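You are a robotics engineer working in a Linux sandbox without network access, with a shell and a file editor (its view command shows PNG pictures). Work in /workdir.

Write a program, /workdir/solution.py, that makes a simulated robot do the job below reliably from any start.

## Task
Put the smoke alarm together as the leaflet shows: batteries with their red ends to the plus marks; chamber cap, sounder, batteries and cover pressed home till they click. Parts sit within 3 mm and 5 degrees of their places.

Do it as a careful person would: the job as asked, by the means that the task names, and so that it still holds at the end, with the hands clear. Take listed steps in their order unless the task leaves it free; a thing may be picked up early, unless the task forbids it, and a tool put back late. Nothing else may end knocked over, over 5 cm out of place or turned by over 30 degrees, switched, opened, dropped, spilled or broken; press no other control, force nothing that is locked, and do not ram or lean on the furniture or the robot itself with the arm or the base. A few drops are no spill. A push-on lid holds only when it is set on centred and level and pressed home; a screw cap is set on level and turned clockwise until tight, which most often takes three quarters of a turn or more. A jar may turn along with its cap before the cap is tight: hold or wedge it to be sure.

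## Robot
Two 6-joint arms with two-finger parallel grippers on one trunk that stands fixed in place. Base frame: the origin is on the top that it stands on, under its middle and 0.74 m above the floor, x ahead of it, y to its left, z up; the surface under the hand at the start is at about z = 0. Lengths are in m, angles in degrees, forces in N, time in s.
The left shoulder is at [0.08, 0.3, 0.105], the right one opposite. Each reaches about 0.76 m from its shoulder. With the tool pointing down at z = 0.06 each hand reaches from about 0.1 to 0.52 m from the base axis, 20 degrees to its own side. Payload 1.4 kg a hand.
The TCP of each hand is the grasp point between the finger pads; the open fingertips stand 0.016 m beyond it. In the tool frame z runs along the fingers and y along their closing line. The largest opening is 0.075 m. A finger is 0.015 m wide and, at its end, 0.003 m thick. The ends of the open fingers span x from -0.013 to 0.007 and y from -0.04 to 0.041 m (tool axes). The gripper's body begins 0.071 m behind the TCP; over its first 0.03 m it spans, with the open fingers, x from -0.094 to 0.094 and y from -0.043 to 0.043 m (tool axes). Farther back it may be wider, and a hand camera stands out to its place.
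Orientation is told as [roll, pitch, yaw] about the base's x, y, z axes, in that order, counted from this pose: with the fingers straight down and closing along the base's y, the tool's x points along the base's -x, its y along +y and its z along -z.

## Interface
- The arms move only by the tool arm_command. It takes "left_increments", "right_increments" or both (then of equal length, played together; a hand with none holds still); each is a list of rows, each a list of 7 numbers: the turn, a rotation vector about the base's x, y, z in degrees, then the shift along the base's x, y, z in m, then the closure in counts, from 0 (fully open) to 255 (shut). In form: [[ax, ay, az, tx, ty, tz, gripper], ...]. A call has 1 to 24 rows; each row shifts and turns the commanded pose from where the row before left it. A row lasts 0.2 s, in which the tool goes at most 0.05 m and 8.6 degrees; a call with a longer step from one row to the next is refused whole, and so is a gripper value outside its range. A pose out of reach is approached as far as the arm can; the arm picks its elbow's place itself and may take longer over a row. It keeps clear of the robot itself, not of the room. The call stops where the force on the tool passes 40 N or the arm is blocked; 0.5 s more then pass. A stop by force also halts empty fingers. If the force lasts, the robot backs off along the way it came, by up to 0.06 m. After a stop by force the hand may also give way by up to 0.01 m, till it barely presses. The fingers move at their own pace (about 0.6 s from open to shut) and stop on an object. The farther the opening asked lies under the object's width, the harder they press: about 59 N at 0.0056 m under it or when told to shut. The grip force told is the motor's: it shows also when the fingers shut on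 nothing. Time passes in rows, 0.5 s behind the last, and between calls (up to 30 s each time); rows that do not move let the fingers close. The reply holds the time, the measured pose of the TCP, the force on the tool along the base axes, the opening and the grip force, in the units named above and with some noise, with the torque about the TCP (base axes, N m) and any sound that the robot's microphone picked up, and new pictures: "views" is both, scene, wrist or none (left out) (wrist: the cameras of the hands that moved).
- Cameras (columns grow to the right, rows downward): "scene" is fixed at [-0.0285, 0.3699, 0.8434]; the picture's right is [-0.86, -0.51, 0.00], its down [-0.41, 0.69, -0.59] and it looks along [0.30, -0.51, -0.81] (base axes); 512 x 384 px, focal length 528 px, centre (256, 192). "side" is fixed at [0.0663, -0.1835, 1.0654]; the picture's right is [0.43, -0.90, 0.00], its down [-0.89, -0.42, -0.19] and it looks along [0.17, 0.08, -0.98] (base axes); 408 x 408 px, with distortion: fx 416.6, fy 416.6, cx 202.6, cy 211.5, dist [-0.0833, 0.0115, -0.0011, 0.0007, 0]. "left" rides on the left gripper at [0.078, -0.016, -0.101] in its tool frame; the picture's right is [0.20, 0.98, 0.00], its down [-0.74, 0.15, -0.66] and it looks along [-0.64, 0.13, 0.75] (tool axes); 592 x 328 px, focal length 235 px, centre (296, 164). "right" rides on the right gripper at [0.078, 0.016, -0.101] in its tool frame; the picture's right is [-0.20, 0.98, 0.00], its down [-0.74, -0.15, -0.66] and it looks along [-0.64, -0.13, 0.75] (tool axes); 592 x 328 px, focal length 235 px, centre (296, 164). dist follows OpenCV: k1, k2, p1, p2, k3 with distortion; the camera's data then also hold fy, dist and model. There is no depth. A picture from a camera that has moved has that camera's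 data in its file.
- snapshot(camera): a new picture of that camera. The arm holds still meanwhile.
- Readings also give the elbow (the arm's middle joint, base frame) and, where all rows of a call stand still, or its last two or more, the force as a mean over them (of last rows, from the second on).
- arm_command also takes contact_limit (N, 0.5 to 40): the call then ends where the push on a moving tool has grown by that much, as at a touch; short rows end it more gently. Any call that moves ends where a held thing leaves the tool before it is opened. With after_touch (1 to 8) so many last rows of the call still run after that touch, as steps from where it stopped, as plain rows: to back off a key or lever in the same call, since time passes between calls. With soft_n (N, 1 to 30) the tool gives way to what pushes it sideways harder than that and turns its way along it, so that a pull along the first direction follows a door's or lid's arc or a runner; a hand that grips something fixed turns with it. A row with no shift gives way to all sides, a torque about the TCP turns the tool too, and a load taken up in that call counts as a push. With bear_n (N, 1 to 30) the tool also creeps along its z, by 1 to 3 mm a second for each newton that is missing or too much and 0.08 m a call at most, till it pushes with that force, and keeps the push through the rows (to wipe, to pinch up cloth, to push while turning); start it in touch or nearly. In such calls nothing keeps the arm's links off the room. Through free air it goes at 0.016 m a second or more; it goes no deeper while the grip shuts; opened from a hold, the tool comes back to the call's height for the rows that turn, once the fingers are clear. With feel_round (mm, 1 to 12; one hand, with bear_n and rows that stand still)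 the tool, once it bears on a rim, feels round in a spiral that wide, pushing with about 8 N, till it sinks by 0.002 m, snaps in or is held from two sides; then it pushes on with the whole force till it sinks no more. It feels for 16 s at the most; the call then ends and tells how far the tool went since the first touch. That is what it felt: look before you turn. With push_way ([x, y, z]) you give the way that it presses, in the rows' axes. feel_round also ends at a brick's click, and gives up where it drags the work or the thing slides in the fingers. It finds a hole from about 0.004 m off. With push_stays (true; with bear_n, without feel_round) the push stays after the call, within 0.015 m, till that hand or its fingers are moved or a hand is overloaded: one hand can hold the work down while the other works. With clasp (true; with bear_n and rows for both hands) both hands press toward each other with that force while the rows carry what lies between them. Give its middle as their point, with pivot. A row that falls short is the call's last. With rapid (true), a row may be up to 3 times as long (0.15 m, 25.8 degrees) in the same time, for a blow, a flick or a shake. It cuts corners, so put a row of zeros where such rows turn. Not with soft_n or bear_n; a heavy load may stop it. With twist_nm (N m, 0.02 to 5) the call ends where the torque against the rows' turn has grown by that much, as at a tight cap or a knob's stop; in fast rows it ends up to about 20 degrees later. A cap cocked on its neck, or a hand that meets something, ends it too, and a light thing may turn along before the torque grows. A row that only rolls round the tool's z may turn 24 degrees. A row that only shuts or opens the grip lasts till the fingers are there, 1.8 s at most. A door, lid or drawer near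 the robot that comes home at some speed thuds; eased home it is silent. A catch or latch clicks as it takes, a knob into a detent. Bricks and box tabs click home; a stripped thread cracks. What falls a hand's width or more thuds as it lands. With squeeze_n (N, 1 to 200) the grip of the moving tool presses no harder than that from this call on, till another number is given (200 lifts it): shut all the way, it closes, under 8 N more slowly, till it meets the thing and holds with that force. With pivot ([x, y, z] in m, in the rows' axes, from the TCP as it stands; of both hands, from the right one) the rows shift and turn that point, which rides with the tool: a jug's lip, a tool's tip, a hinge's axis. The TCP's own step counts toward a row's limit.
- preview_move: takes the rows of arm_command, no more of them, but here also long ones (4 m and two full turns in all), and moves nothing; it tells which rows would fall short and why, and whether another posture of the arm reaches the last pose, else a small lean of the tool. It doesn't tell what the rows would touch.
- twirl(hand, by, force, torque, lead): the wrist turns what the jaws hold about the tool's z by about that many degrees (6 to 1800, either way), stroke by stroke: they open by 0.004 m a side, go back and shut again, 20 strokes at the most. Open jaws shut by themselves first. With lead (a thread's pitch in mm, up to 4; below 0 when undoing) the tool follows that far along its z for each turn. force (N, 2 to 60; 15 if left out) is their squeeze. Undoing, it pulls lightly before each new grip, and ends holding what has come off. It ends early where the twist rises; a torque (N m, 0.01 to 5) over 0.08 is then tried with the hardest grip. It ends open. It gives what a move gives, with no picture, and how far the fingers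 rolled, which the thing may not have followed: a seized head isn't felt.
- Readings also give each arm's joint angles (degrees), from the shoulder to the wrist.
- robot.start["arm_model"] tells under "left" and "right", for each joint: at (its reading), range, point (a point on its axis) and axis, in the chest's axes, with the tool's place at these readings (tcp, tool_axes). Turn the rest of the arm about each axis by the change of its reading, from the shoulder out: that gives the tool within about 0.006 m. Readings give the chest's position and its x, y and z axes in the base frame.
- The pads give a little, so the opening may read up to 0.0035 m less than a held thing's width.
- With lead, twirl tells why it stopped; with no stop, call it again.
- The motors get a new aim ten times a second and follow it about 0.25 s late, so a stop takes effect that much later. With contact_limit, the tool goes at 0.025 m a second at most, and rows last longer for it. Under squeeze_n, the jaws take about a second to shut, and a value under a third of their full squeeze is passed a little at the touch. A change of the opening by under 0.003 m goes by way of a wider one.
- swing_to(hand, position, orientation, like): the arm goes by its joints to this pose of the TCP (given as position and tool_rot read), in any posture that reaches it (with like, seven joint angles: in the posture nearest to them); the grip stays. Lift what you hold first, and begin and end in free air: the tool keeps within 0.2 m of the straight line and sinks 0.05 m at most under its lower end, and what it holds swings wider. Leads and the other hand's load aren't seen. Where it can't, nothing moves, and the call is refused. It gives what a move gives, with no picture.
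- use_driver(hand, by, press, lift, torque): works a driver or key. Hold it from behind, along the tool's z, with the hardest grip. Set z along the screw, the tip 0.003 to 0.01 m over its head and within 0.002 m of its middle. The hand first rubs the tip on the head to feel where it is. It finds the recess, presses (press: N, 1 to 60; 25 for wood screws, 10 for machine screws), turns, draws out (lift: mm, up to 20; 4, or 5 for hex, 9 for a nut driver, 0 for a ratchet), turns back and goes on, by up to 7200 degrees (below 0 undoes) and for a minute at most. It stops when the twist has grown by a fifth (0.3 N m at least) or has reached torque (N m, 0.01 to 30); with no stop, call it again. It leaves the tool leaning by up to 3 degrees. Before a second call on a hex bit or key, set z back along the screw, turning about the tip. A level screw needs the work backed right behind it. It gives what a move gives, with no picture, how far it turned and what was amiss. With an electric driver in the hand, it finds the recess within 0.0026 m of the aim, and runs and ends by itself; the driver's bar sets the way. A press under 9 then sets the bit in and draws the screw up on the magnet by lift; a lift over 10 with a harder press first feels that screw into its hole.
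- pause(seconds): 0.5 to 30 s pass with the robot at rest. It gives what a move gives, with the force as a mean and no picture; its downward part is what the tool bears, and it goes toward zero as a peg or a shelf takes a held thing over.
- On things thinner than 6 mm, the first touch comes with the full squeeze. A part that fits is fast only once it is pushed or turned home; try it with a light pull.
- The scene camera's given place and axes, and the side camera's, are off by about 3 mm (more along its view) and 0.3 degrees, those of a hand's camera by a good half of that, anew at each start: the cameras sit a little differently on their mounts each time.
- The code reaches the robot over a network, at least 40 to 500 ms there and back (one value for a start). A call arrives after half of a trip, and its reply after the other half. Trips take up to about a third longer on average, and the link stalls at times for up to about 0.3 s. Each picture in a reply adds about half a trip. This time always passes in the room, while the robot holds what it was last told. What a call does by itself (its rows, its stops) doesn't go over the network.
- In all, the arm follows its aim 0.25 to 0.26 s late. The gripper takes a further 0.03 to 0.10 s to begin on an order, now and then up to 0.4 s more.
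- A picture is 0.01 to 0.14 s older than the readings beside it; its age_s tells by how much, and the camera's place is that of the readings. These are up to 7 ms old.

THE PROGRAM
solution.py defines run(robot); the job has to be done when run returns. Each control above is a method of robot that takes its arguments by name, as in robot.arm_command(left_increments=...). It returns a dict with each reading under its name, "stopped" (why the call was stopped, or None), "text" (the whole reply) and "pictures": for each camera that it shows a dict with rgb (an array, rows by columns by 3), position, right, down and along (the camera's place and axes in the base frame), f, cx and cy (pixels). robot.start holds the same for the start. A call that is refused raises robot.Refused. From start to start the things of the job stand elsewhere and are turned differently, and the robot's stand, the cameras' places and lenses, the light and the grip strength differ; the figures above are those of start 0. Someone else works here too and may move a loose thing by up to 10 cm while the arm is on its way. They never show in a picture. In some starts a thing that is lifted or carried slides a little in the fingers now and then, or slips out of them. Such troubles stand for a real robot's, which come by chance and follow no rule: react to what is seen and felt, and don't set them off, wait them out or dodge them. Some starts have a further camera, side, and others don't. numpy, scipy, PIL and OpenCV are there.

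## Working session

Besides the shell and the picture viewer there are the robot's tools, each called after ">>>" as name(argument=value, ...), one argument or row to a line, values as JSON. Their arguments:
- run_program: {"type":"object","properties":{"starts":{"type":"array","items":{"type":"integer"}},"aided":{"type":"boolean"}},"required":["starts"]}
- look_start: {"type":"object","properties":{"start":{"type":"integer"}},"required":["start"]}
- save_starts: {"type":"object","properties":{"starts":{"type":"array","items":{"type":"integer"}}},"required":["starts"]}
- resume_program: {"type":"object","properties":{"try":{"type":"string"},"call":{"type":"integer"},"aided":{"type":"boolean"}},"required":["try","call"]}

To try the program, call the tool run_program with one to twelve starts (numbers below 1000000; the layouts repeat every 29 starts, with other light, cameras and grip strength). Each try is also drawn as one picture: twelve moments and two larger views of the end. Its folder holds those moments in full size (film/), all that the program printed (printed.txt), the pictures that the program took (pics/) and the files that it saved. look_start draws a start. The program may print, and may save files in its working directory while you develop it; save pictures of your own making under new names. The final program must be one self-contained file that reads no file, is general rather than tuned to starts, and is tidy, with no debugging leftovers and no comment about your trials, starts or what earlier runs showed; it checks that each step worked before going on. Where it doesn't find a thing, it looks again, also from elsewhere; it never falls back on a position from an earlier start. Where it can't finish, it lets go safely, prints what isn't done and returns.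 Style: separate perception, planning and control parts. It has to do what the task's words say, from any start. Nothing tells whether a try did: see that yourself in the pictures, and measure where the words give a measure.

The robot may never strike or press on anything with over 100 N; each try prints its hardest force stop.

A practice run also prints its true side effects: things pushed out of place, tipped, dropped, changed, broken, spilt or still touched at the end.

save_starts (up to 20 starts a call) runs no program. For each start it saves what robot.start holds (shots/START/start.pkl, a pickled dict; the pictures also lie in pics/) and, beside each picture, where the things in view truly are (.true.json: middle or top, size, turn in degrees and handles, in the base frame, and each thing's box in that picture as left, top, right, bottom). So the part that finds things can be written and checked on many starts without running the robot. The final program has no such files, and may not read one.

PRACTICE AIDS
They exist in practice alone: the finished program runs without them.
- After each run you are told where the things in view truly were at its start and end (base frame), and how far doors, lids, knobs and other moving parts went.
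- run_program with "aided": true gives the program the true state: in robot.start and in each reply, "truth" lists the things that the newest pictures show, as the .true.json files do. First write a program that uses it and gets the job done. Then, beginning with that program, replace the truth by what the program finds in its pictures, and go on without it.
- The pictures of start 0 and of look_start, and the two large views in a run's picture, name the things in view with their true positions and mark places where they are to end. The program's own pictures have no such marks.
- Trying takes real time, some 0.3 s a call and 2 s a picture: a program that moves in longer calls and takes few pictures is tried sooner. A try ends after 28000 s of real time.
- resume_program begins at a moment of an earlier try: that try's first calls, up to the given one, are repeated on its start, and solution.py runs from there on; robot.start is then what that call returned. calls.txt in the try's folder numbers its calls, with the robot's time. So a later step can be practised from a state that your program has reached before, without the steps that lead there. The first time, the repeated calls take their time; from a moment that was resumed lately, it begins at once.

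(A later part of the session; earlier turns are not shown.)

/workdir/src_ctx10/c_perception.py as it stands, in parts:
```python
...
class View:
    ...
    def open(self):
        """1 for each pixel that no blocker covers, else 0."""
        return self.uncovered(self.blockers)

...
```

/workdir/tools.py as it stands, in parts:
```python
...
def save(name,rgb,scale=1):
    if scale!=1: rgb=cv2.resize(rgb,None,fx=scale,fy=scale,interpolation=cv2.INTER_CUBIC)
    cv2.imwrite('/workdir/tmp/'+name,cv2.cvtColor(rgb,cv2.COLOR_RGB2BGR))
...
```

>>> run_program(
  starts=[363,364,365,366,367,368,369,370,371,372,373,374],
)

```text
start 363: the program ran to its end; ended at 697 s after 419 calls; force stops 0; side effects: none; picture: runs/040_start363/film.png
truly, at the start (base frame, m): circuit board middle [0.365, 0.168, 0.013], turned 13.0 degrees; insect screen middle [0.186, -0.04, 0.005], turned 63.0 degrees; red test plunger middle [0.161, 0.198, 0.022], turned -174.0 degrees; chamber cap middle [0.173, 0.025, 0.006], turned 165.0 degrees; sounder middle [0.438, 0.264, 0.008], turned 59.0 degrees; blue battery middle [0.127, -0.108, 0.007], turned 122.0 degrees; blue battery middle [0.36, -0.296, 0.007], turned 170.0 degrees; alarm cover middle [0.392, -0.472, 0.027], turned 28.0 degrees; battery rest middle [0.265, -0.275, 0.006], turned -90.0 degrees; leaflet middle [0.591, -0.068, 0.133], turned -95.0 degrees
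truly, at the end (base frame, m): circuit board middle [0.321, -0.091, 0.043], turned -90.0 degrees; insect screen middle [0.321, -0.123, 0.042], turned 76.0 degrees; red test plunger middle [0.32, -0.091, 0.058], turned 120.0 degrees; chamber cap middle [0.321, -0.123, 0.053], turned 152.0 degrees; sounder middle [0.321, -0.059, 0.04], turned -45.0 degrees; blue battery middle [0.276, -0.09, 0.037], turned -91.0 degrees; blue battery middle [0.364, -0.09, 0.037], turned -90.0 degrees; alarm cover middle [0.32, -0.09, 0.049], turned 118.0 degrees; battery rest middle [0.265, -0.275, 0.006], turned -90.0 degrees
Setback: the chamber cap is not where it was.
The smoke alarm is assembled.

start 364: the program ran to its end; ended at 705 s after 355 calls; force stops 0; side effects: none; picture: runs/040_start364/film.png
truly, at the start (base frame, m): circuit board middle [0.568, 0.076, 0.013], turned 92.0 degrees; insect screen middle [0.18, -0.169, 0.005], turned -58.0 degrees; red test plunger middle [0.264, -0.044, 0.022], turned 19.0 degrees; chamber cap middle [0.333, 0.042, 0.006], turned 63.0 degrees; sounder middle [0.338, 0.185, 0.008], turned -124.0 degrees; blue battery middle [0.193, -0.328, 0.007], turned 91.0 degrees; blue battery middle [0.391, -0.441, 0.007], turned -73.0 degrees; alarm cover middle [0.348, -0.592, 0.027], turned -20.0 degrees; leaflet middle [0.579, -0.287, 0.133], turned -87.0 degrees; battery rest middle [0.265, -0.375, 0.006], turned -90.0 degrees
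truly, at the end (base frame, m): circuit board middle [0.321, -0.191, 0.043], turned -90.0 degrees; insect screen middle [0.321, -0.223, 0.042], turned -43.0 degrees; red test plunger middle [0.32, -0.191, 0.058], turned 50.0 degrees; chamber cap middle [0.321, -0.223, 0.053], turned 33.0 degrees; sounder middle [0.321, -0.159, 0.04], turned 11.0 degrees; blue battery middle [0.276, -0.19, 0.037], turned -90.0 degrees; alarm cover middle [0.32, -0.19, 0.049], turned 85.0 degrees; battery rest middle [0.265, -0.375, 0.006], turned -90.0 degrees; leaflet middle [0.579, -0.287, 0.133], turned -87.0 degrees
The smoke alarm is assembled.

start 365: the program ran to its end; ended at 715 s after 408 calls; force stops 0; side effects: none; picture: runs/040_start365/film.png
truly, at the start (base frame, m): circuit board middle [0.239, 0.163, 0.013], turned 124.0 degrees; insect screen middle [0.444, -0.072, 0.005], turned 49.0 degrees; red test plunger middle [0.392, -0.004, 0.022], turned -136.0 degrees; chamber cap middle [0.379, 0.238, 0.006], turned -56.0 degrees; sounder middle [0.308, -0.013, 0.008], turned -71.0 degrees; blue battery middle [0.133, -0.308, 0.007], turned 94.0 degrees; blue battery middle [0.162, -0.134, 0.007], turned 124.0 degrees; alarm cover middle [0.531, -0.474, 0.027], turned -123.0 degrees; battery rest middle [0.265, -0.375, 0.006], turned -90.0 degrees; leaflet middle [0.604, -0.141, 0.133], turned -86.0 degrees
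truly, at the end (base frame, m): circuit board middle [0.321, -0.191, 0.043], turned -90.0 degrees; insect screen middle [0.32, -0.223, 0.042], turned 33.0 degrees; red test plunger middle [0.32, -0.191, 0.058], turned -107.0 degrees; chamber cap middle [0.321, -0.223, 0.053], turned -178.0 degrees; sounder middle [0.321, -0.159, 0.04], turned -85.0 degrees; blue battery middle [0.276, -0.19, 0.037], turned -91.0 degrees; blue battery middle [0.364, -0.19, 0.038], turned -90.0 degrees; alarm cover middle [0.32, -0.19, 0.049], turned -153.0 degrees; battery rest middle [0.265, -0.375, 0.006], turned -90.0 degrees
Setback: the battery lies otherwise than thought.
Setback: the battery lies otherwise than thought.
The smoke alarm is assembled.

start 366: the program ran to its end; ended at 650 s after 356 calls; force stops 0; side effects: none; picture: runs/040_start366/film.png
truly, at the start (base frame, m): circuit board middle [0.241, 0.243, 0.013], turned 26.0 degrees; insect screen middle [0.162, -0.148, 0.005], turned 81.0 degrees; red test plunger middle [0.334, 0.175, 0.022], turned 151.0 degrees; chamber cap middle [0.4, 0.097, 0.006], turned 179.0 degrees; sounder middle [0.09, -0.008, 0.008], turned 122.0 degrees; blue battery middle [0.166, -0.035, 0.007], turned -118.0 degrees; blue battery middle [0.135, -0.229, 0.007], turned -145.0 degrees; alarm cover middle [0.271, -0.44, 0.027], turned 14.0 degrees; battery rest middle [0.265, -0.275, 0.006], turned -90.0 degrees; leaflet middle [0.624, -0.071, 0.133], turned -88.0 degrees
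truly, at the end (base frame, m): circuit board middle [0.321, -0.09, 0.043], turned -90.0 degrees; insect screen middle [0.321, -0.123, 0.042], turned 95.0 degrees; red test plunger middle [0.32, -0.09, 0.058], turned -30.0 degrees; chamber cap middle [0.321, -0.122, 0.053], turned 165.0 degrees; sounder middle [0.321, -0.058, 0.04], turned -162.0 degrees; blue battery middle [0.364, -0.09, 0.037], turned -90.0 degrees; blue battery middle [0.276, -0.09, 0.037], turned -91.0 degrees; alarm cover middle [0.32, -0.09, 0.049], turned 105.0 degrees; battery rest middle [0.265, -0.275, 0.006], turned -90.0 degrees
The smoke alarm is assembled.

start 367: the program ran to its end; ended at 669 s after 376 calls; force stops 0; side effects: none; picture: runs/040_start367/film.png
truly, at the start (base frame, m): circuit board middle [0.146, 0.194, 0.013], turned -146.0 degrees; insect screen middle [0.45, -0.123, 0.005], turned 99.0 degrees; red test plunger middle [0.178, -0.179, 0.022], turned 37.0 degrees; chamber cap middle [0.45, -0.004, 0.006], turned 114.0 degrees; sounder middle [0.287, 0.046, 0.008], turned -14.0 degrees; blue battery middle [0.45, -0.194, 0.007], turned -27.0 degrees; blue battery middle [0.331, -0.407, 0.007], turned -179.0 degrees; alarm cover middle [0.198, -0.528, 0.027], turned 115.0 degrees; battery rest middle [0.265, -0.325, 0.006], turned -90.0 degrees; leaflet middle [0.595, -0.207, 0.133], turned -88.0 degrees
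truly, at the end (base frame, m): circuit board middle [0.321, -0.141, 0.043], turned -90.0 degrees; insect screen middle [0.321, -0.172, 0.042], turned 24.0 degrees; red test plunger middle [0.32, -0.141, 0.058], turned 61.0 degrees; chamber cap middle [0.321, -0.173, 0.053], turned -5.0 degrees; sounder middle [0.321, -0.109, 0.04], turned -29.0 degrees; blue battery middle [0.364, -0.14, 0.037], turned -90.0 degrees; blue battery middle [0.276, -0.14, 0.037], turned -89.0 degrees; alarm cover middle [0.32, -0.14, 0.049], turned -124.0 degrees; battery rest middle [0.265, -0.325, 0.006], turned -90.0 degrees; leaflet middle [0.595, -0.207, 0.133], turned -88.0 degrees
Setback: there is no free way for the right arm.
The smoke alarm is assembled.

start 368: the program ran to its end; ended at 583 s after 333 calls; force stops 0; side effects: none; picture: runs/040_start368/film.png
truly, at the start (base frame, m): circuit board middle [0.184, 0.497, 0.013], turned -13.0 degrees; insect screen middle [0.38, 0.492, 0.005], turned 24.0 degrees; red test plunger middle [0.263, 0.356, 0.022], turned -156.0 degrees; chamber cap middle [0.176, 0.22, 0.006], turned 33.0 degrees; sounder middle [0.286, 0.545, 0.008], turned -167.0 degrees; blue battery middle [0.372, -0.036, 0.011], turned -115.0 degrees; blue battery middle [0.149, 0.024, 0.007], turned 140.0 degrees; alarm cover middle [0.224, -0.164, 0.027], turned 102.0 degrees; leaflet middle [0.551, 0.267, 0.133], turned -87.0 degrees; battery rest middle [0.371, 0.019, 0.006], turned -114.0 degrees
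truly, at the end (base frame, m): circuit board middle [0.32, 0.209, 0.043], turned -90.0 degrees; insect screen middle [0.32, 0.177, 0.042], turned -82.0 degrees; red test plunger middle [0.32, 0.209, 0.058], turned 101.0 degrees; chamber cap middle [0.32, 0.177, 0.053], turned 4.0 degrees; sounder middle [0.32, 0.241, 0.04], turned 178.0 degrees; blue battery middle [0.364, 0.21, 0.037], turned -90.0 degrees; blue battery middle [0.276, 0.21, 0.037], turned -90.0 degrees; alarm cover middle [0.32, 0.21, 0.049], turned 132.0 degrees; leaflet middle [0.551, 0.267, 0.133], turned -87.0 degrees; white pizza box lid flap middle [0.21, -0.682, 0.002], turned to 0.0 degrees (shut 90.0, open 0.0); battery rest middle [0.371, 0.019, 0.006], turned -114.0 degrees
truly, parts that move: white pizza box lid flap turns from 90 (shut) to 0 (open) degrees: 0 at the start, 0 to 0 on the way, 0 at the end
The smoke alarm is assembled.

start 369: the program ran to its end; ended at 715 s after 390 calls; force stops 0; side effects: none; picture: runs/040_start369/film.png
truly, at the start (base frame, m): circuit board middle [0.146, 0.169, 0.013], turned 123.0 degrees; insect screen middle [0.322, 0.193, 0.005], turned -92.0 degrees; red test plunger middle [0.443, -0.143, 0.022], turned -121.0 degrees; chamber cap middle [0.438, 0.217, 0.006], turned 59.0 degrees; sounder middle [0.328, 0.095, 0.008], turned -26.0 degrees; blue battery middle [0.106, -0.046, 0.007], turned -110.0 degrees; blue battery middle [0.209, -0.385, 0.007], turned -41.0 degrees; alarm cover middle [0.443, -0.474, 0.027], turned 36.0 degrees; battery rest middle [0.265, -0.275, 0.006], turned -90.0 degrees; leaflet middle [0.608, -0.108, 0.133], turned -85.0 degrees
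truly, at the end (base frame, m): circuit board middle [0.321, -0.09, 0.043], turned -90.0 degrees; red test plunger middle [0.32, -0.09, 0.058], turned -120.0 degrees; chamber cap middle [0.321, -0.122, 0.053], turned -31.0 degrees; blue battery middle [0.364, -0.09, 0.037], turned -90.0 degrees; blue battery middle [0.276, -0.09, 0.037], turned -90.0 degrees; alarm cover middle [0.32, -0.09, 0.049], turned -144.0 degrees; battery rest middle [0.265, -0.275, 0.006], turned -90.0 degrees
The smoke alarm is assembled.

start 370: the program ran to its end; ended at 506 s after 298 calls; force stops 0; side effects: none; picture: runs/040_start370/film.png
truly, at the start (base frame, m): circuit board middle [0.372, 0.02, 0.013], turned -47.0 degrees; insect screen middle [0.123, -0.125, 0.005], turned -135.0 degrees; red test plunger middle [0.468, -0.251, 0.022], turned 135.0 degrees; chamber cap middle [0.435, -0.095, 0.006], turned 68.0 degrees; sounder middle [0.363, 0.171, 0.008], turned 173.0 degrees; blue battery middle [0.213, -0.026, 0.007], turned -165.0 degrees; blue battery middle [0.19, -0.418, 0.007], turned -105.0 degrees; alarm cover middle [0.348, -0.537, 0.027], turned 20.0 degrees; battery rest middle [0.265, -0.375, 0.006], turned -90.0 degrees; leaflet middle [0.621, -0.069, 0.133], turned -89.0 degrees
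truly, at the end (base frame, m): circuit board middle [0.321, -0.19, 0.043], turned -90.0 degrees; insect screen middle [0.322, -0.223, 0.042], turned -150.0 degrees; red test plunger middle [0.32, -0.19, 0.058], turned 164.0 degrees; chamber cap middle [0.321, -0.222, 0.053], turned 52.0 degrees; sounder middle [0.321, -0.158, 0.04], turned -69.0 degrees; blue battery middle [0.364, -0.19, 0.037], turned -90.0 degrees; alarm cover middle [0.32, -0.19, 0.049], turned 125.0 degrees; battery rest middle [0.265, -0.375, 0.006], turned -90.0 degrees
The smoke alarm is assembled.

start 371: the program ran to its end; ended at 544 s after 313 calls; force stops 0; side effects: none; picture: runs/040_start371/film.png
truly, at the start (base frame, m): circuit board middle [0.064, -0.152, 0.013], turned -73.0 degrees; insect screen middle [0.464, 0.055, 0.005], turned 71.0 degrees; red test plunger middle [0.1, 0.056, 0.022], turned 21.0 degrees; chamber cap middle [0.314, -0.085, 0.006], turned 51.0 degrees; sounder middle [0.301, 0.055, 0.008], turned -112.0 degrees; blue battery middle [0.182, -0.091, 0.007], turned -170.0 degrees; blue battery middle [0.141, -0.52, 0.007], turned -115.0 degrees; alarm cover middle [0.298, -0.62, 0.027], turned -118.0 degrees; leaflet middle [0.585, -0.225, 0.133], turned -82.0 degrees; battery rest middle [0.265, -0.425, 0.006], turned -90.0 degrees
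truly, at the end (base frame, m): insect screen middle [0.321, -0.273, 0.042], turned -33.0 degrees; red test plunger middle [0.32, -0.241, 0.058], turned 0.0 degrees; chamber cap middle [0.321, -0.273, 0.053], turned 21.0 degrees; sounder middle [0.321, -0.209, 0.04], turned -142.0 degrees; blue battery middle [0.364, -0.24, 0.037], turned -90.0 degrees; blue battery middle [0.276, -0.24, 0.037], turned -91.0 degrees; alarm cover middle [0.32, -0.24, 0.049], turned 1.0 degrees; battery rest middle [0.265, -0.425, 0.006], turned -90.0 degrees; leaflet middle [0.585, -0.225, 0.133], turned -82.0 degrees
The smoke alarm is assembled.

start 372: the program ran to its end; ended at 793 s after 374 calls; force stops 0; side effects: none; picture: runs/040_start372/film.png
truly, at the start (base frame, m): circuit board middle [0.227, 0.155, 0.013], turned -34.0 degrees; insect screen middle [0.398, 0.091, 0.005], turned 43.0 degrees; red test plunger middle [0.331, 0.16, 0.022], turned 16.0 degrees; chamber cap middle [0.418, 0.275, 0.006], turned -41.0 degrees; sounder middle [0.444, -0.017, 0.008], turned -58.0 degrees; blue battery middle [0.405, -0.239, 0.007], turned -23.0 degrees; blue battery middle [0.438, -0.163, 0.007], turned 38.0 degrees; alarm cover middle [0.19, -0.514, 0.027], turned -9.0 degrees; battery rest middle [0.265, -0.275, 0.006], turned -90.0 degrees; leaflet middle [0.598, -0.074, 0.133], turned -84.0 degrees
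truly, at the end (base frame, m): circuit board middle [0.321, -0.091, 0.043], turned -90.0 degrees; insect screen middle [0.321, -0.122, 0.042], turned 162.0 degrees; red test plunger middle [0.32, -0.09, 0.058], turned 163.0 degrees; chamber cap middle [0.321, -0.123, 0.053], turned -164.0 degrees; sounder middle [0.321, -0.059, 0.04], turned 62.0 degrees; blue battery middle [0.364, -0.09, 0.037], turned -91.0 degrees; blue battery middle [0.276, -0.09, 0.037], turned -91.0 degrees; alarm cover middle [0.32, -0.09, 0.049], turned 112.0 degrees; battery rest middle [0.265, -0.275, 0.006], turned -90.0 degrees
The smoke alarm is assembled.

start 373: the program ran to its end; ended at 663 s after 349 calls; force stops 0; side effects: none; picture: runs/040_start373/film.png
truly, at the start (base frame, m): circuit board middle [0.181, 0.184, 0.013], turned -10.0 degrees; insect screen middle [0.09, -0.034, 0.005], turned -92.0 degrees; red test plunger middle [0.105, -0.111, 0.022], turned 139.0 degrees; chamber cap middle [0.153, -0.17, 0.006], turned 112.0 degrees; sounder middle [0.305, -0.008, 0.008], turned -19.0 degrees; blue battery middle [0.356, -0.494, 0.007], turned 14.0 degrees; blue battery middle [0.421, -0.475, 0.007], turned -60.0 degrees; alarm cover middle [0.266, -0.632, 0.027], turned -90.0 degrees; battery rest middle [0.265, -0.425, 0.006], turned -90.0 degrees; leaflet middle [0.623, -0.183, 0.133], turned -88.0 degrees
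truly, at the end (base frame, m): circuit board middle [0.321, -0.241, 0.043], turned -90.0 degrees; insect screen middle [0.321, -0.273, 0.042], turned -107.0 degrees; red test plunger middle [0.32, -0.241, 0.058], turned 144.0 degrees; chamber cap middle [0.321, -0.273, 0.053], turned 97.0 degrees; sounder middle [0.321, -0.209, 0.04], turned -34.0 degrees; blue battery middle [0.276, -0.24, 0.038], turned -90.0 degrees; blue battery middle [0.364, -0.24, 0.038], turned -90.0 degrees; alarm cover middle [0.32, -0.24, 0.049], turned 32.0 degrees; battery rest middle [0.265, -0.425, 0.006], turned -90.0 degrees
Setback: there is no room for the hand at the circuit board.
Setback: there is no room for the hand at the insect screen.
Setback: the battery lies otherwise than thought.
Setback: the cover seems to be out of reach.
The smoke alarm is assembled.

start 374: the program ran to its end; ended at 722 s after 338 calls; force stops 0; side effects: none; picture: runs/040_start374/film.png
truly, at the start (base frame, m): circuit board middle [0.189, 0.417, 0.013], turned 86.0 degrees; insect screen middle [0.317, 0.401, 0.005], turned 105.0 degrees; red test plunger middle [0.409, 0.572, 0.022], turned -89.0 degrees; chamber cap middle [0.192, 0.587, 0.006], turned -168.0 degrees; sounder middle [0.251, 0.463, 0.008], turned -40.0 degrees; blue battery middle [0.371, -0.231, 0.007], turned -173.0 degrees; blue battery middle [0.068, 0.084, 0.007], turned -36.0 degrees; alarm cover middle [0.427, -0.065, 0.027], turned -4.0 degrees; battery rest middle [0.265, 0.025, 0.006], turned -90.0 degrees
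truly, at the end (base frame, m): circuit board middle [0.321, 0.209, 0.043], turned -90.0 degrees; insect screen middle [0.321, 0.176, 0.042], turned 30.0 degrees; red test plunger middle [0.32, 0.21, 0.058], turned 75.0 degrees; chamber cap middle [0.321, 0.177, 0.053], turned 86.0 degrees; sounder middle [0.321, 0.241, 0.04], turned -56.0 degrees; blue battery middle [0.276, 0.21, 0.037], turned -90.0 degrees; blue battery middle [0.364, 0.21, 0.037], turned -90.0 degrees; alarm cover middle [0.32, 0.21, 0.049], turned -19.0 degrees; battery rest middle [0.265, 0.025, 0.006], turned -90.0 degrees; white pizza box lid flap middle [0.21, -0.682, 0.002], turned to 0.0 degrees (shut 90.0, open 0.0)
truly, parts that move: white pizza box lid flap turns from 90 (shut) to 0 (open) degrees: 0 at the start, 0 to 0 on the way, 0 at the end
The smoke alarm is assembled.
```

```bash
cd /workdir && ls runs/040_start363/film; python3 - <<'E'
import glob,numpy as np
from PIL import Image
rows=[]
for s in (363,365,366,369,370,372,374):
    F=sorted(glob.glob(f'/workdir/runs/040_start{s}/film/*'))
    print(s,len(F),[ (f.split('/')[-1],Image.open(f).size) for f in (F[0],F[-1])])
E
```

```text
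00_0s.png
01_29s.png
02_70s.png
03_116s.png
04_148s.png
05_186s.png
06_232s.png
07_291s.png
08_363s.png
09_475s.png
10_588s.png
11_697s.png
363 12 [('00_0s.png', (640, 400)), ('11_697s.png', (640, 400))]
365 12 [('00_0s.png', (640, 400)), ('11_715s.png', (640, 400))]
366 12 [('00_0s.png', (640, 400)), ('11_650s.png', (640, 400))]
369 12 [('00_0s.png', (640, 400)), ('11_715s.png', (640, 400))]
370 12 [('00_0s.png', (640, 400)), ('11_506s.png', (640, 400))]
372 12 [('00_0s.png', (640, 400)), ('11_793s.png', (640, 400))]
374 12 [('00_0s.png', (640, 400)), ('11_722s.png', (640, 400))]
```

View /workdir/runs/040_start369/film.png

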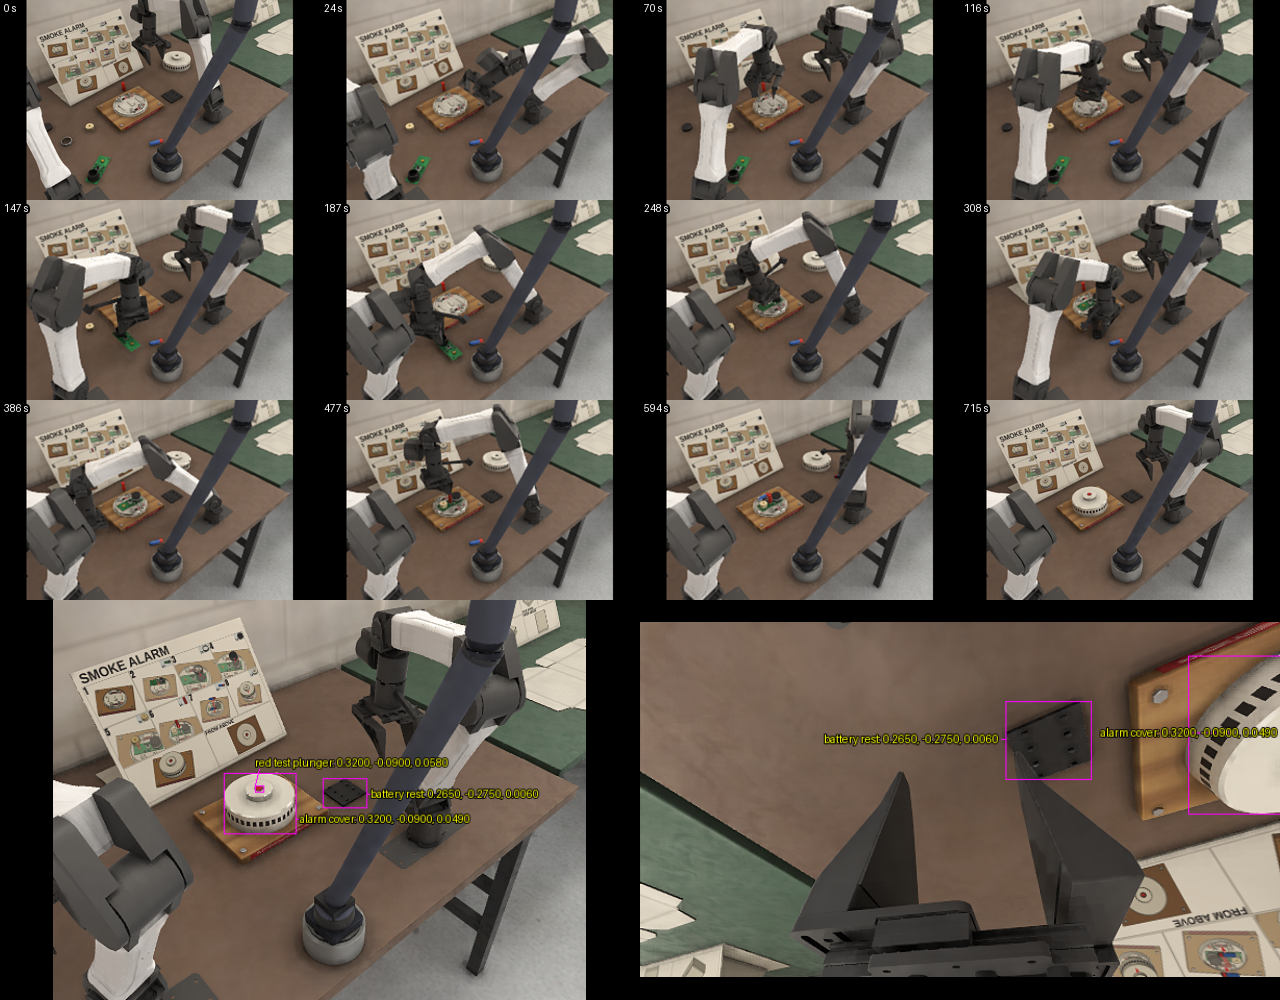

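```bash
cd /workdir && cat > blend.py <<'E'
"blend.py run start...: first frame in red, last in cyan"
import glob,sys,numpy as np
from PIL import Image,ImageDraw
ims=[]
for a in sys.argv[1:]:
    F=sorted(glob.glob(f'/workdir/runs/*_start{a}/film/*'));F=[f for f in F if f.rsplit('/',2)[0]==F[-1].rsplit('/',2)[0]]
    p,q=(np.array(Image.open(f).convert('L')) for f in (F[0],F[-1]))
    im=Image.fromarray(np.dstack([p,q,q])[:,53:587]).resize((400,300));ImageDraw.Draw(im).text((3,3),a,fill=(255,255,0));ims.append(np.array(im))
while len(ims)%4: ims.append(0*ims[0])
Image.fromarray(np.vstack([np.hstack(ims[k:k+4]) for k in range(0,len(ims),4)])).save('/workdir/tmp/a.png')
E
rm -f tmp/a.png; python3 blend.py 363 365 366 370 372 373 374 351 355 356 359 361
python3 - <<'E'
import glob,numpy as np
from PIL import Image,ImageDraw
import sys
# last wrist picture that shows the open alarm before the cover is fetched
ims=[]
for s in (364,369,370,371):
    P=sorted(glob.glob(f'/workdir/runs/040_start{s}/pics/*_left.png')+glob.glob(f'/workdir/runs/040_start{s}/pics/*_right.png'),key=lambda p:int(p.split('/')[-1].split('_')[0]))
    def blue(p):
        a=np.array(Image.open(p).convert('RGB')).astype(int);return ((a[...,2]>a[...,0]+50)&(a[...,2]>a[...,1]+30)).sum()
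    p=[p for p in P[-25:] if blue(p)>900][-1];im=Image.open(p).convert('RGB');ImageDraw.Draw(im).text((3,3),str(s)+' '+p[-13:],fill=(255,255,0));ims.append(np.array(im))
Image.fromarray(np.vstack([np.hstack(ims[:2]),np.hstack(ims[2:])])).save('/workdir/tmp/d.png')
E
```

```text
(no output)
```

View /workdir/tmp/a.png

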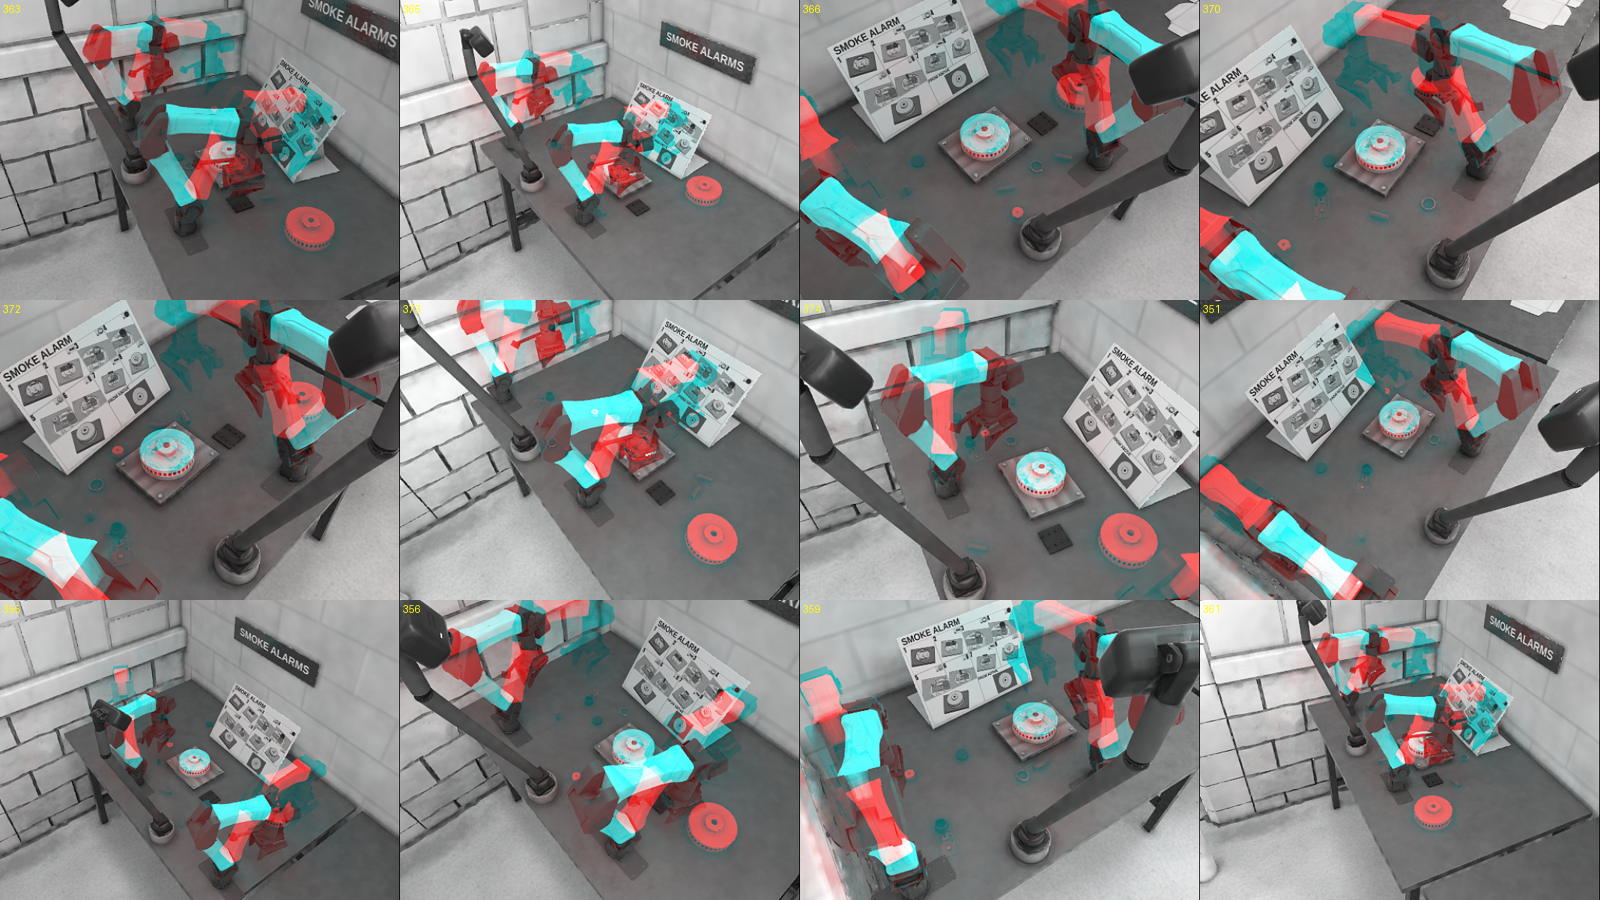

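View /workdir/tmp/d.png

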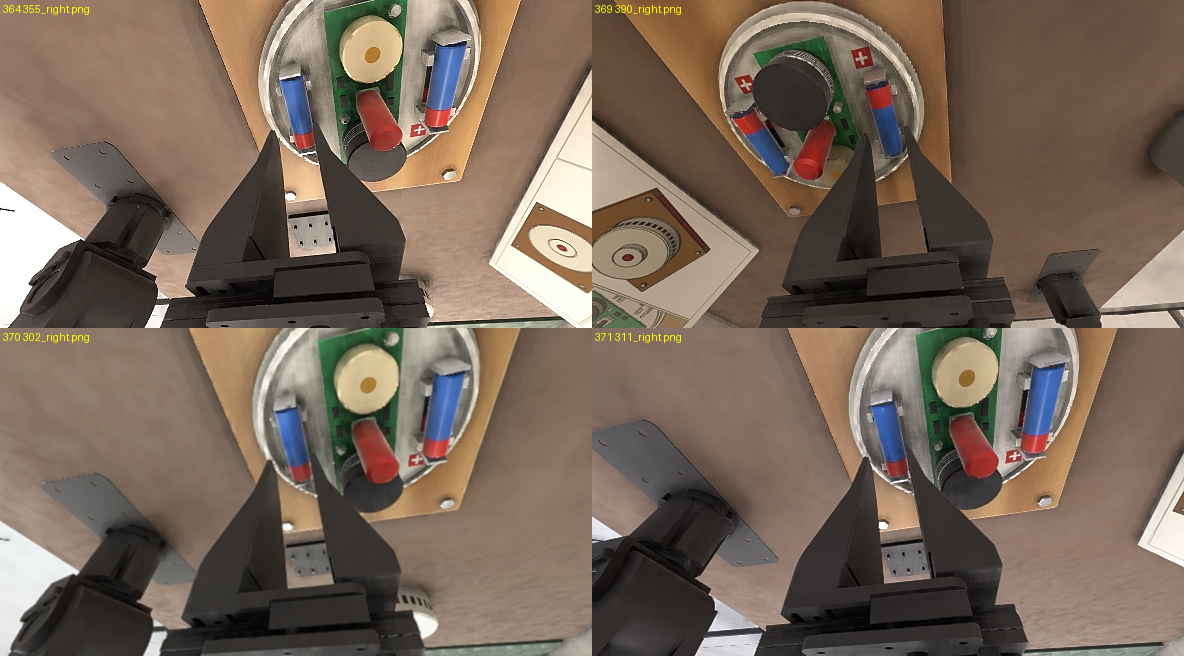

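```bash
cd /workdir && python3 - <<'E'
import glob,re,numpy as np,collections
D=collections.defaultdict(list)
for d in sorted(glob.glob('runs/029_*')+glob.glob('runs/03[2378]_*')):
    T=[l for l in open(d+'/dev.txt') if l.startswith('TRUE')]
    if len(T)<2: continue
    for k,l in enumerate(T[:2]):
        for m in re.finditer(r'(\w+)\[(.*?)\] y(-?\d+) t(\d+) z\[(.*?)\];',l):
            z=np.array(m[5].split(),float);c=np.array(m[2].split(),float)
            D[m[1],k].append((z[1]-z[0],c[2],int(m[4]),z[0],d[5:]))
for (n,k),r in sorted(D.items()):
    print(n,k,len(r),'extent',collections.Counter(x[0] for x in r).most_common(),'z',sorted(collections.Counter(int(x[1]) for x in r).items()),'tilt' ,'' if n=='battery' else sorted(collections.Counter(x[2] for x in r).items()))
print([x for x in D['battery',0] if x[0]>=17 or x[1]>=39])
E
```

```text
battery 0 94 extent [(np.float64(15.0), 36), (np.float64(17.0), 29), (np.float64(16.0), 20), (np.float64(18.0), 4), (np.float64(19.0), 3), (np.float64(20.0), 2)] z [(37, 76), (38, 17), (39, 1)] tilt 
battery 1 85 extent [(np.float64(15.0), 33), (np.float64(17.0), 26), (np.float64(16.0), 19), (np.float64(18.0), 3), (np.float64(19.0), 2), (np.float64(20.0), 2)] z [(37, 72), (38, 12), (39, 1)] tilt 
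board 0 47 extent [(np.float64(26.0), 47)] z [(43, 47)] tilt [(0, 47)]
board 1 46 extent [(np.float64(26.0), 46)] z [(43, 46)] tilt [(0, 46)]
cap 0 47 extent [(np.float64(12.0), 47)] z [(53, 47)] tilt [(0, 47)]
cap 1 43 extent [(np.float64(12.0), 43)] z [(53, 43)] tilt [(0, 43)]
cover 1 47 extent [(np.float64(55.0), 47)] z [(49, 47)] tilt [(0, 47)]
plunger 0 47 extent [(np.float64(43.0), 47)] z [(58, 47)] tilt [(0, 47)]
plunger 1 47 extent [(np.float64(43.0), 46), (np.float64(44.0), 1)] z [(58, 47)] tilt [(0, 43), (1, 3), (2, 1)]
screen 0 47 extent [(np.float64(10.0), 47)] z [(42, 47)] tilt [(0, 47)]
screen 1 44 extent [(np.float64(10.0), 44)] z [(42, 44)] tilt [(0, 44)]
sounder 0 47 extent [(np.float64(16.0), 47)] z [(40, 47)] tilt [(0, 47)]
sounder 1 45 extent [(np.float64(16.0), 45)] z [(40, 45)] tilt [(0, 45)]
[(np.float64(17.0), np.float64(37.0), 12, np.float64(29.0), '029_start117'), (np.float64(17.0), np.float64(37.0), 7, np.float64(29.0), '029_start205'), (np.float64(17.0), np.float64(37.0), 9, np.float64(29.0), '029_start210'), (np.float64(17.0), np.float64(38.0), 3, np.float64(29.0), '029_start23'), (np.float64(17.0), np.float64(38.0), 3, np.float64(30.0), '029_start41'), (np.float64(18.0), np.float64(38.0), 3, np.float64(29.0), '029_start70'), (np.float64(19.0), np.float64(37.0), 24, np.float64(28.0), '029_start75'), (np.float64(17.0), np.float64(38.0), 3, np.float64(30.0), '029_start75'), (np.float64(17.0), np.float64(37.0), 7, np.float64(29.0), '032_start332'), (np.float64(19.0), np.float64(38.0), 8, np.float64(29.0), '032_start333'), (np.float64(17.0), np.float64(37.0), 10, np.float64(29.0), '032_start334'), (np.float64(17.0), np.float64(37.0), 10, np.float64(29.0), '032_start336'), (np.float64(17.0), np.float64(37.0), 12, np.float64(29.0), '032_start337'),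 (np.float64(17.0), np.float64(37.0), 6, np.float64(29.0), '032_start338'), (np.float64(17.0), np.float64(38.0), 3, np.float64(29.0), '032_start339'), (np.float64(17.0), np.float64(37.0), 8, np.float64(29.0), '032_start340'), (np.float64(17.0), np.float64(37.0), 6, np.float64(29.0), '033_start145'), (np.float64(17.0), np.float64(37.0), 11, np.float64(29.0), '033_start146'), (np.float64(17.0), np.float64(37.0), 10, np.float64(29.0), '033_start147'), (np.float64(17.0), np.float64(37.0), 9, np.float64(29.0), '033_start148'), (np.float64(17.0), np.float64(37.0), 9, np.float64(29.0), '033_start150'), (np.float64(17.0), np.float64(38.0), 4, np.float64(29.0), '033_start342'), (np.float64(17.0), np.float64(37.0), 168, np.float64(29.0), '033_start343'), (np.float64(20.0), np.float64(37.0), 59, np.float64(27.0), '033_start343'), (np.float64(18.0), np.float64(38.0), 3, np.float64(29.0), '033_start344'), (np.float64(17.0), np.float64(38.0), 8, np.float64(29.0), '033_start345'), (np.float64(17.0), np.float64(38.0), 5, np.float64(29.0), '033_start347'), (np.float64(18.0), np.float64(38.0), 11, np.float64(29.0), '037_start151'), (np.float64(17.0), np.float64(37.0), 10, np.float64(29.0), '037_start152'), (np.float64(17.0), np.float64(37.0), 10, np.float64(29.0), '037_start152'), (np.float64(17.0), np.float64(37.0), 10, np.float64(29.0), '037_start154'), (np.float64(20.0), np.float64(37.0), 58, np.float64(27.0), '037_start156'), (np.float64(19.0), np.float64(39.0), 4, np.float64(29.0), '037_start343'), (np.float64(17.0), np.float64(37.0), 5, np.float64(29.0), '037_start343'), (np.float64(17.0), np.float64(37.0), 8, np.float64(29.0), '037_start349'), (np.float64(17.0), np.float64(37.0), 9, np.float64(29.0), '037_start350'), (np.float64(17.0), np.float64(37.0), 8, np.float64(29.0), '038_start212'),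 (np.float64(18.0), np.float64(38.0), 8, np.float64(29.0), '038_start220')]
```

```bash
cd /workdir && cmp solution.py tmp/built_v3.py && echo same && wc -l solution.py && ls runs | tail -5 && ls src && grep -n "def press" -A75 solution.py | head -200
```

```text
same
2026 solution.py
040_start370
040_start371
040_start372
040_start373
040_start374
__pycache__
a_geometry.py
b_things.py
c_perception.py
d_planning.py
e_control.py
f_job.py
notes.py
1842:    def press(self, arm, seat):
1843-        """Presses ever harder until there has been a click, and then once more; or until the part gives way."""
1844-        for force in range(6, 27, 4):
1845-            clicked = arm.clicks
1846-            arm.step(shift(z=self.height(arm, seat) - 1) @ seat @ inv(arm.held), force=force)
1847-            if clicked or self.height(arm, seat) < -5:
1848-                break
1849-        arm.step(arm.tool, force=1)
1850-
1851-    def set_down(self, plan, goal):
1852-        arm = plan.arm
1853-        self.travel(arm, leaning(arm, shift(z=14) @ goal @ inv(arm.held)))
1854-        self.check_hold(arm, arm.look())
1855-        self.lower(arm, goal, -12)
1856-        self.release(plan)
1857-        plan.item.T = upright(goal)
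1858-
1859-    def put_aside(self, plan):
1860-        """Puts a held part down where there is room for it or, with no way there, on what is under it."""
1861-        arm = plan.arm
1862-        for goal in resting_places(self.bench, plan)[:4]:
1863-            with suppress(Blocked):
1864-                return self.set_down(plan, goal)
1865-        self.lower(arm, shift(z=-(arm.tool @ arm.held)[Z, 3]) @ arm.tool @ arm.held, -12)
1866-        self.release(plan)
1867-
1868-    def insert(self, plan):
1869-        arm, item, part, seat = plan.arm, plan.item, plan.item.thing, plan.goal
1870-        hovers = leaning(arm, shift(z=np.arange(part.lead_in + 12, 95, 4)) @ seat @ inv(arm.held))
1871-        self.travel(arm, hovers[np.argmax(self.bench.clearance(arm, hovers) > 7)])
1872-        self.take_bearings(arm)
1873-        arm.clicks = 0
1874-        for aside in PROBES:
1875-            goal = shift(*apply(turn(Z, heading(arm.tool[:3, X])), (*aside, 0))) @ seat
1876-            arm.step(shift(z=part.lead_in + 4) @ goal @ inv(arm.held))
1877-            self.take_bearings(arm)
1878-            arm.settle(shift(z=part.lead_in + 2) @ goal @ inv(arm.held), 0.4, 3)
1879-            self.lower(arm, goal, -6 if part.clicks else 2)
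1880-            self.take_bearings(arm)
1881-            if part.clicks and (arm.clicks or self.height(arm, seat) < part.catch):
1882-                self.press(arm, seat)
1883-                self.take_bearings(arm)
1884-            if arm.clicks if part.clicks else self.height(arm, seat) < part.catch:
1885-                break
1886-        else:
1887-            raise Setback("the %s does not go in" % part.name)
1888-        self.release(plan)
1889-        self.confirm(arm, item, seat)
1890-
1891-    def confirm(self, arm, item, seat):
1892-        """Counts a part as fitted if the camera shows it in its place, or if it has clicked and does not show out of place."""
1893-        part = item.thing
1894-        for rise in (0, 25):
1895-            if rise:
1896-                arm.step(arm.tool_at(leaning(arm, shift(z=rise) @ arm.tool)))
1897-            item.T, item.fitted = seat, True
1898-            view = self.take_bearings(arm)
1899-            T, share = locate_seated(view, part, seat)
1900-            if share > 0.42 and distance(T, seat) < 5 and norm(gap(T, seat)[3:]) < 4:
1901-                item.T = T if part is CIRCUIT else seat
1902-                return
1903-        if share > 0.42 or not part.clicks:
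1904-            item.fitted = False
1905-            self.close_look(item, view, 8)
1906-            raise Setback("the %s does not sit in its place" % part.name)
1907-
1908-    def recover(self):
1909-        """After a setback: puts down a part that is held, and opens a hand that holds nothing."""
1910-        plan = self.plan
1911-        if plan is None:
1912-            return
1913-        arm = plan.arm
1914-        arm.rest()
1915-        if arm.emptied:
1916-            plan.item.lose(arm.tool @ arm.held)
1917-            arm.hold(None, None)
```

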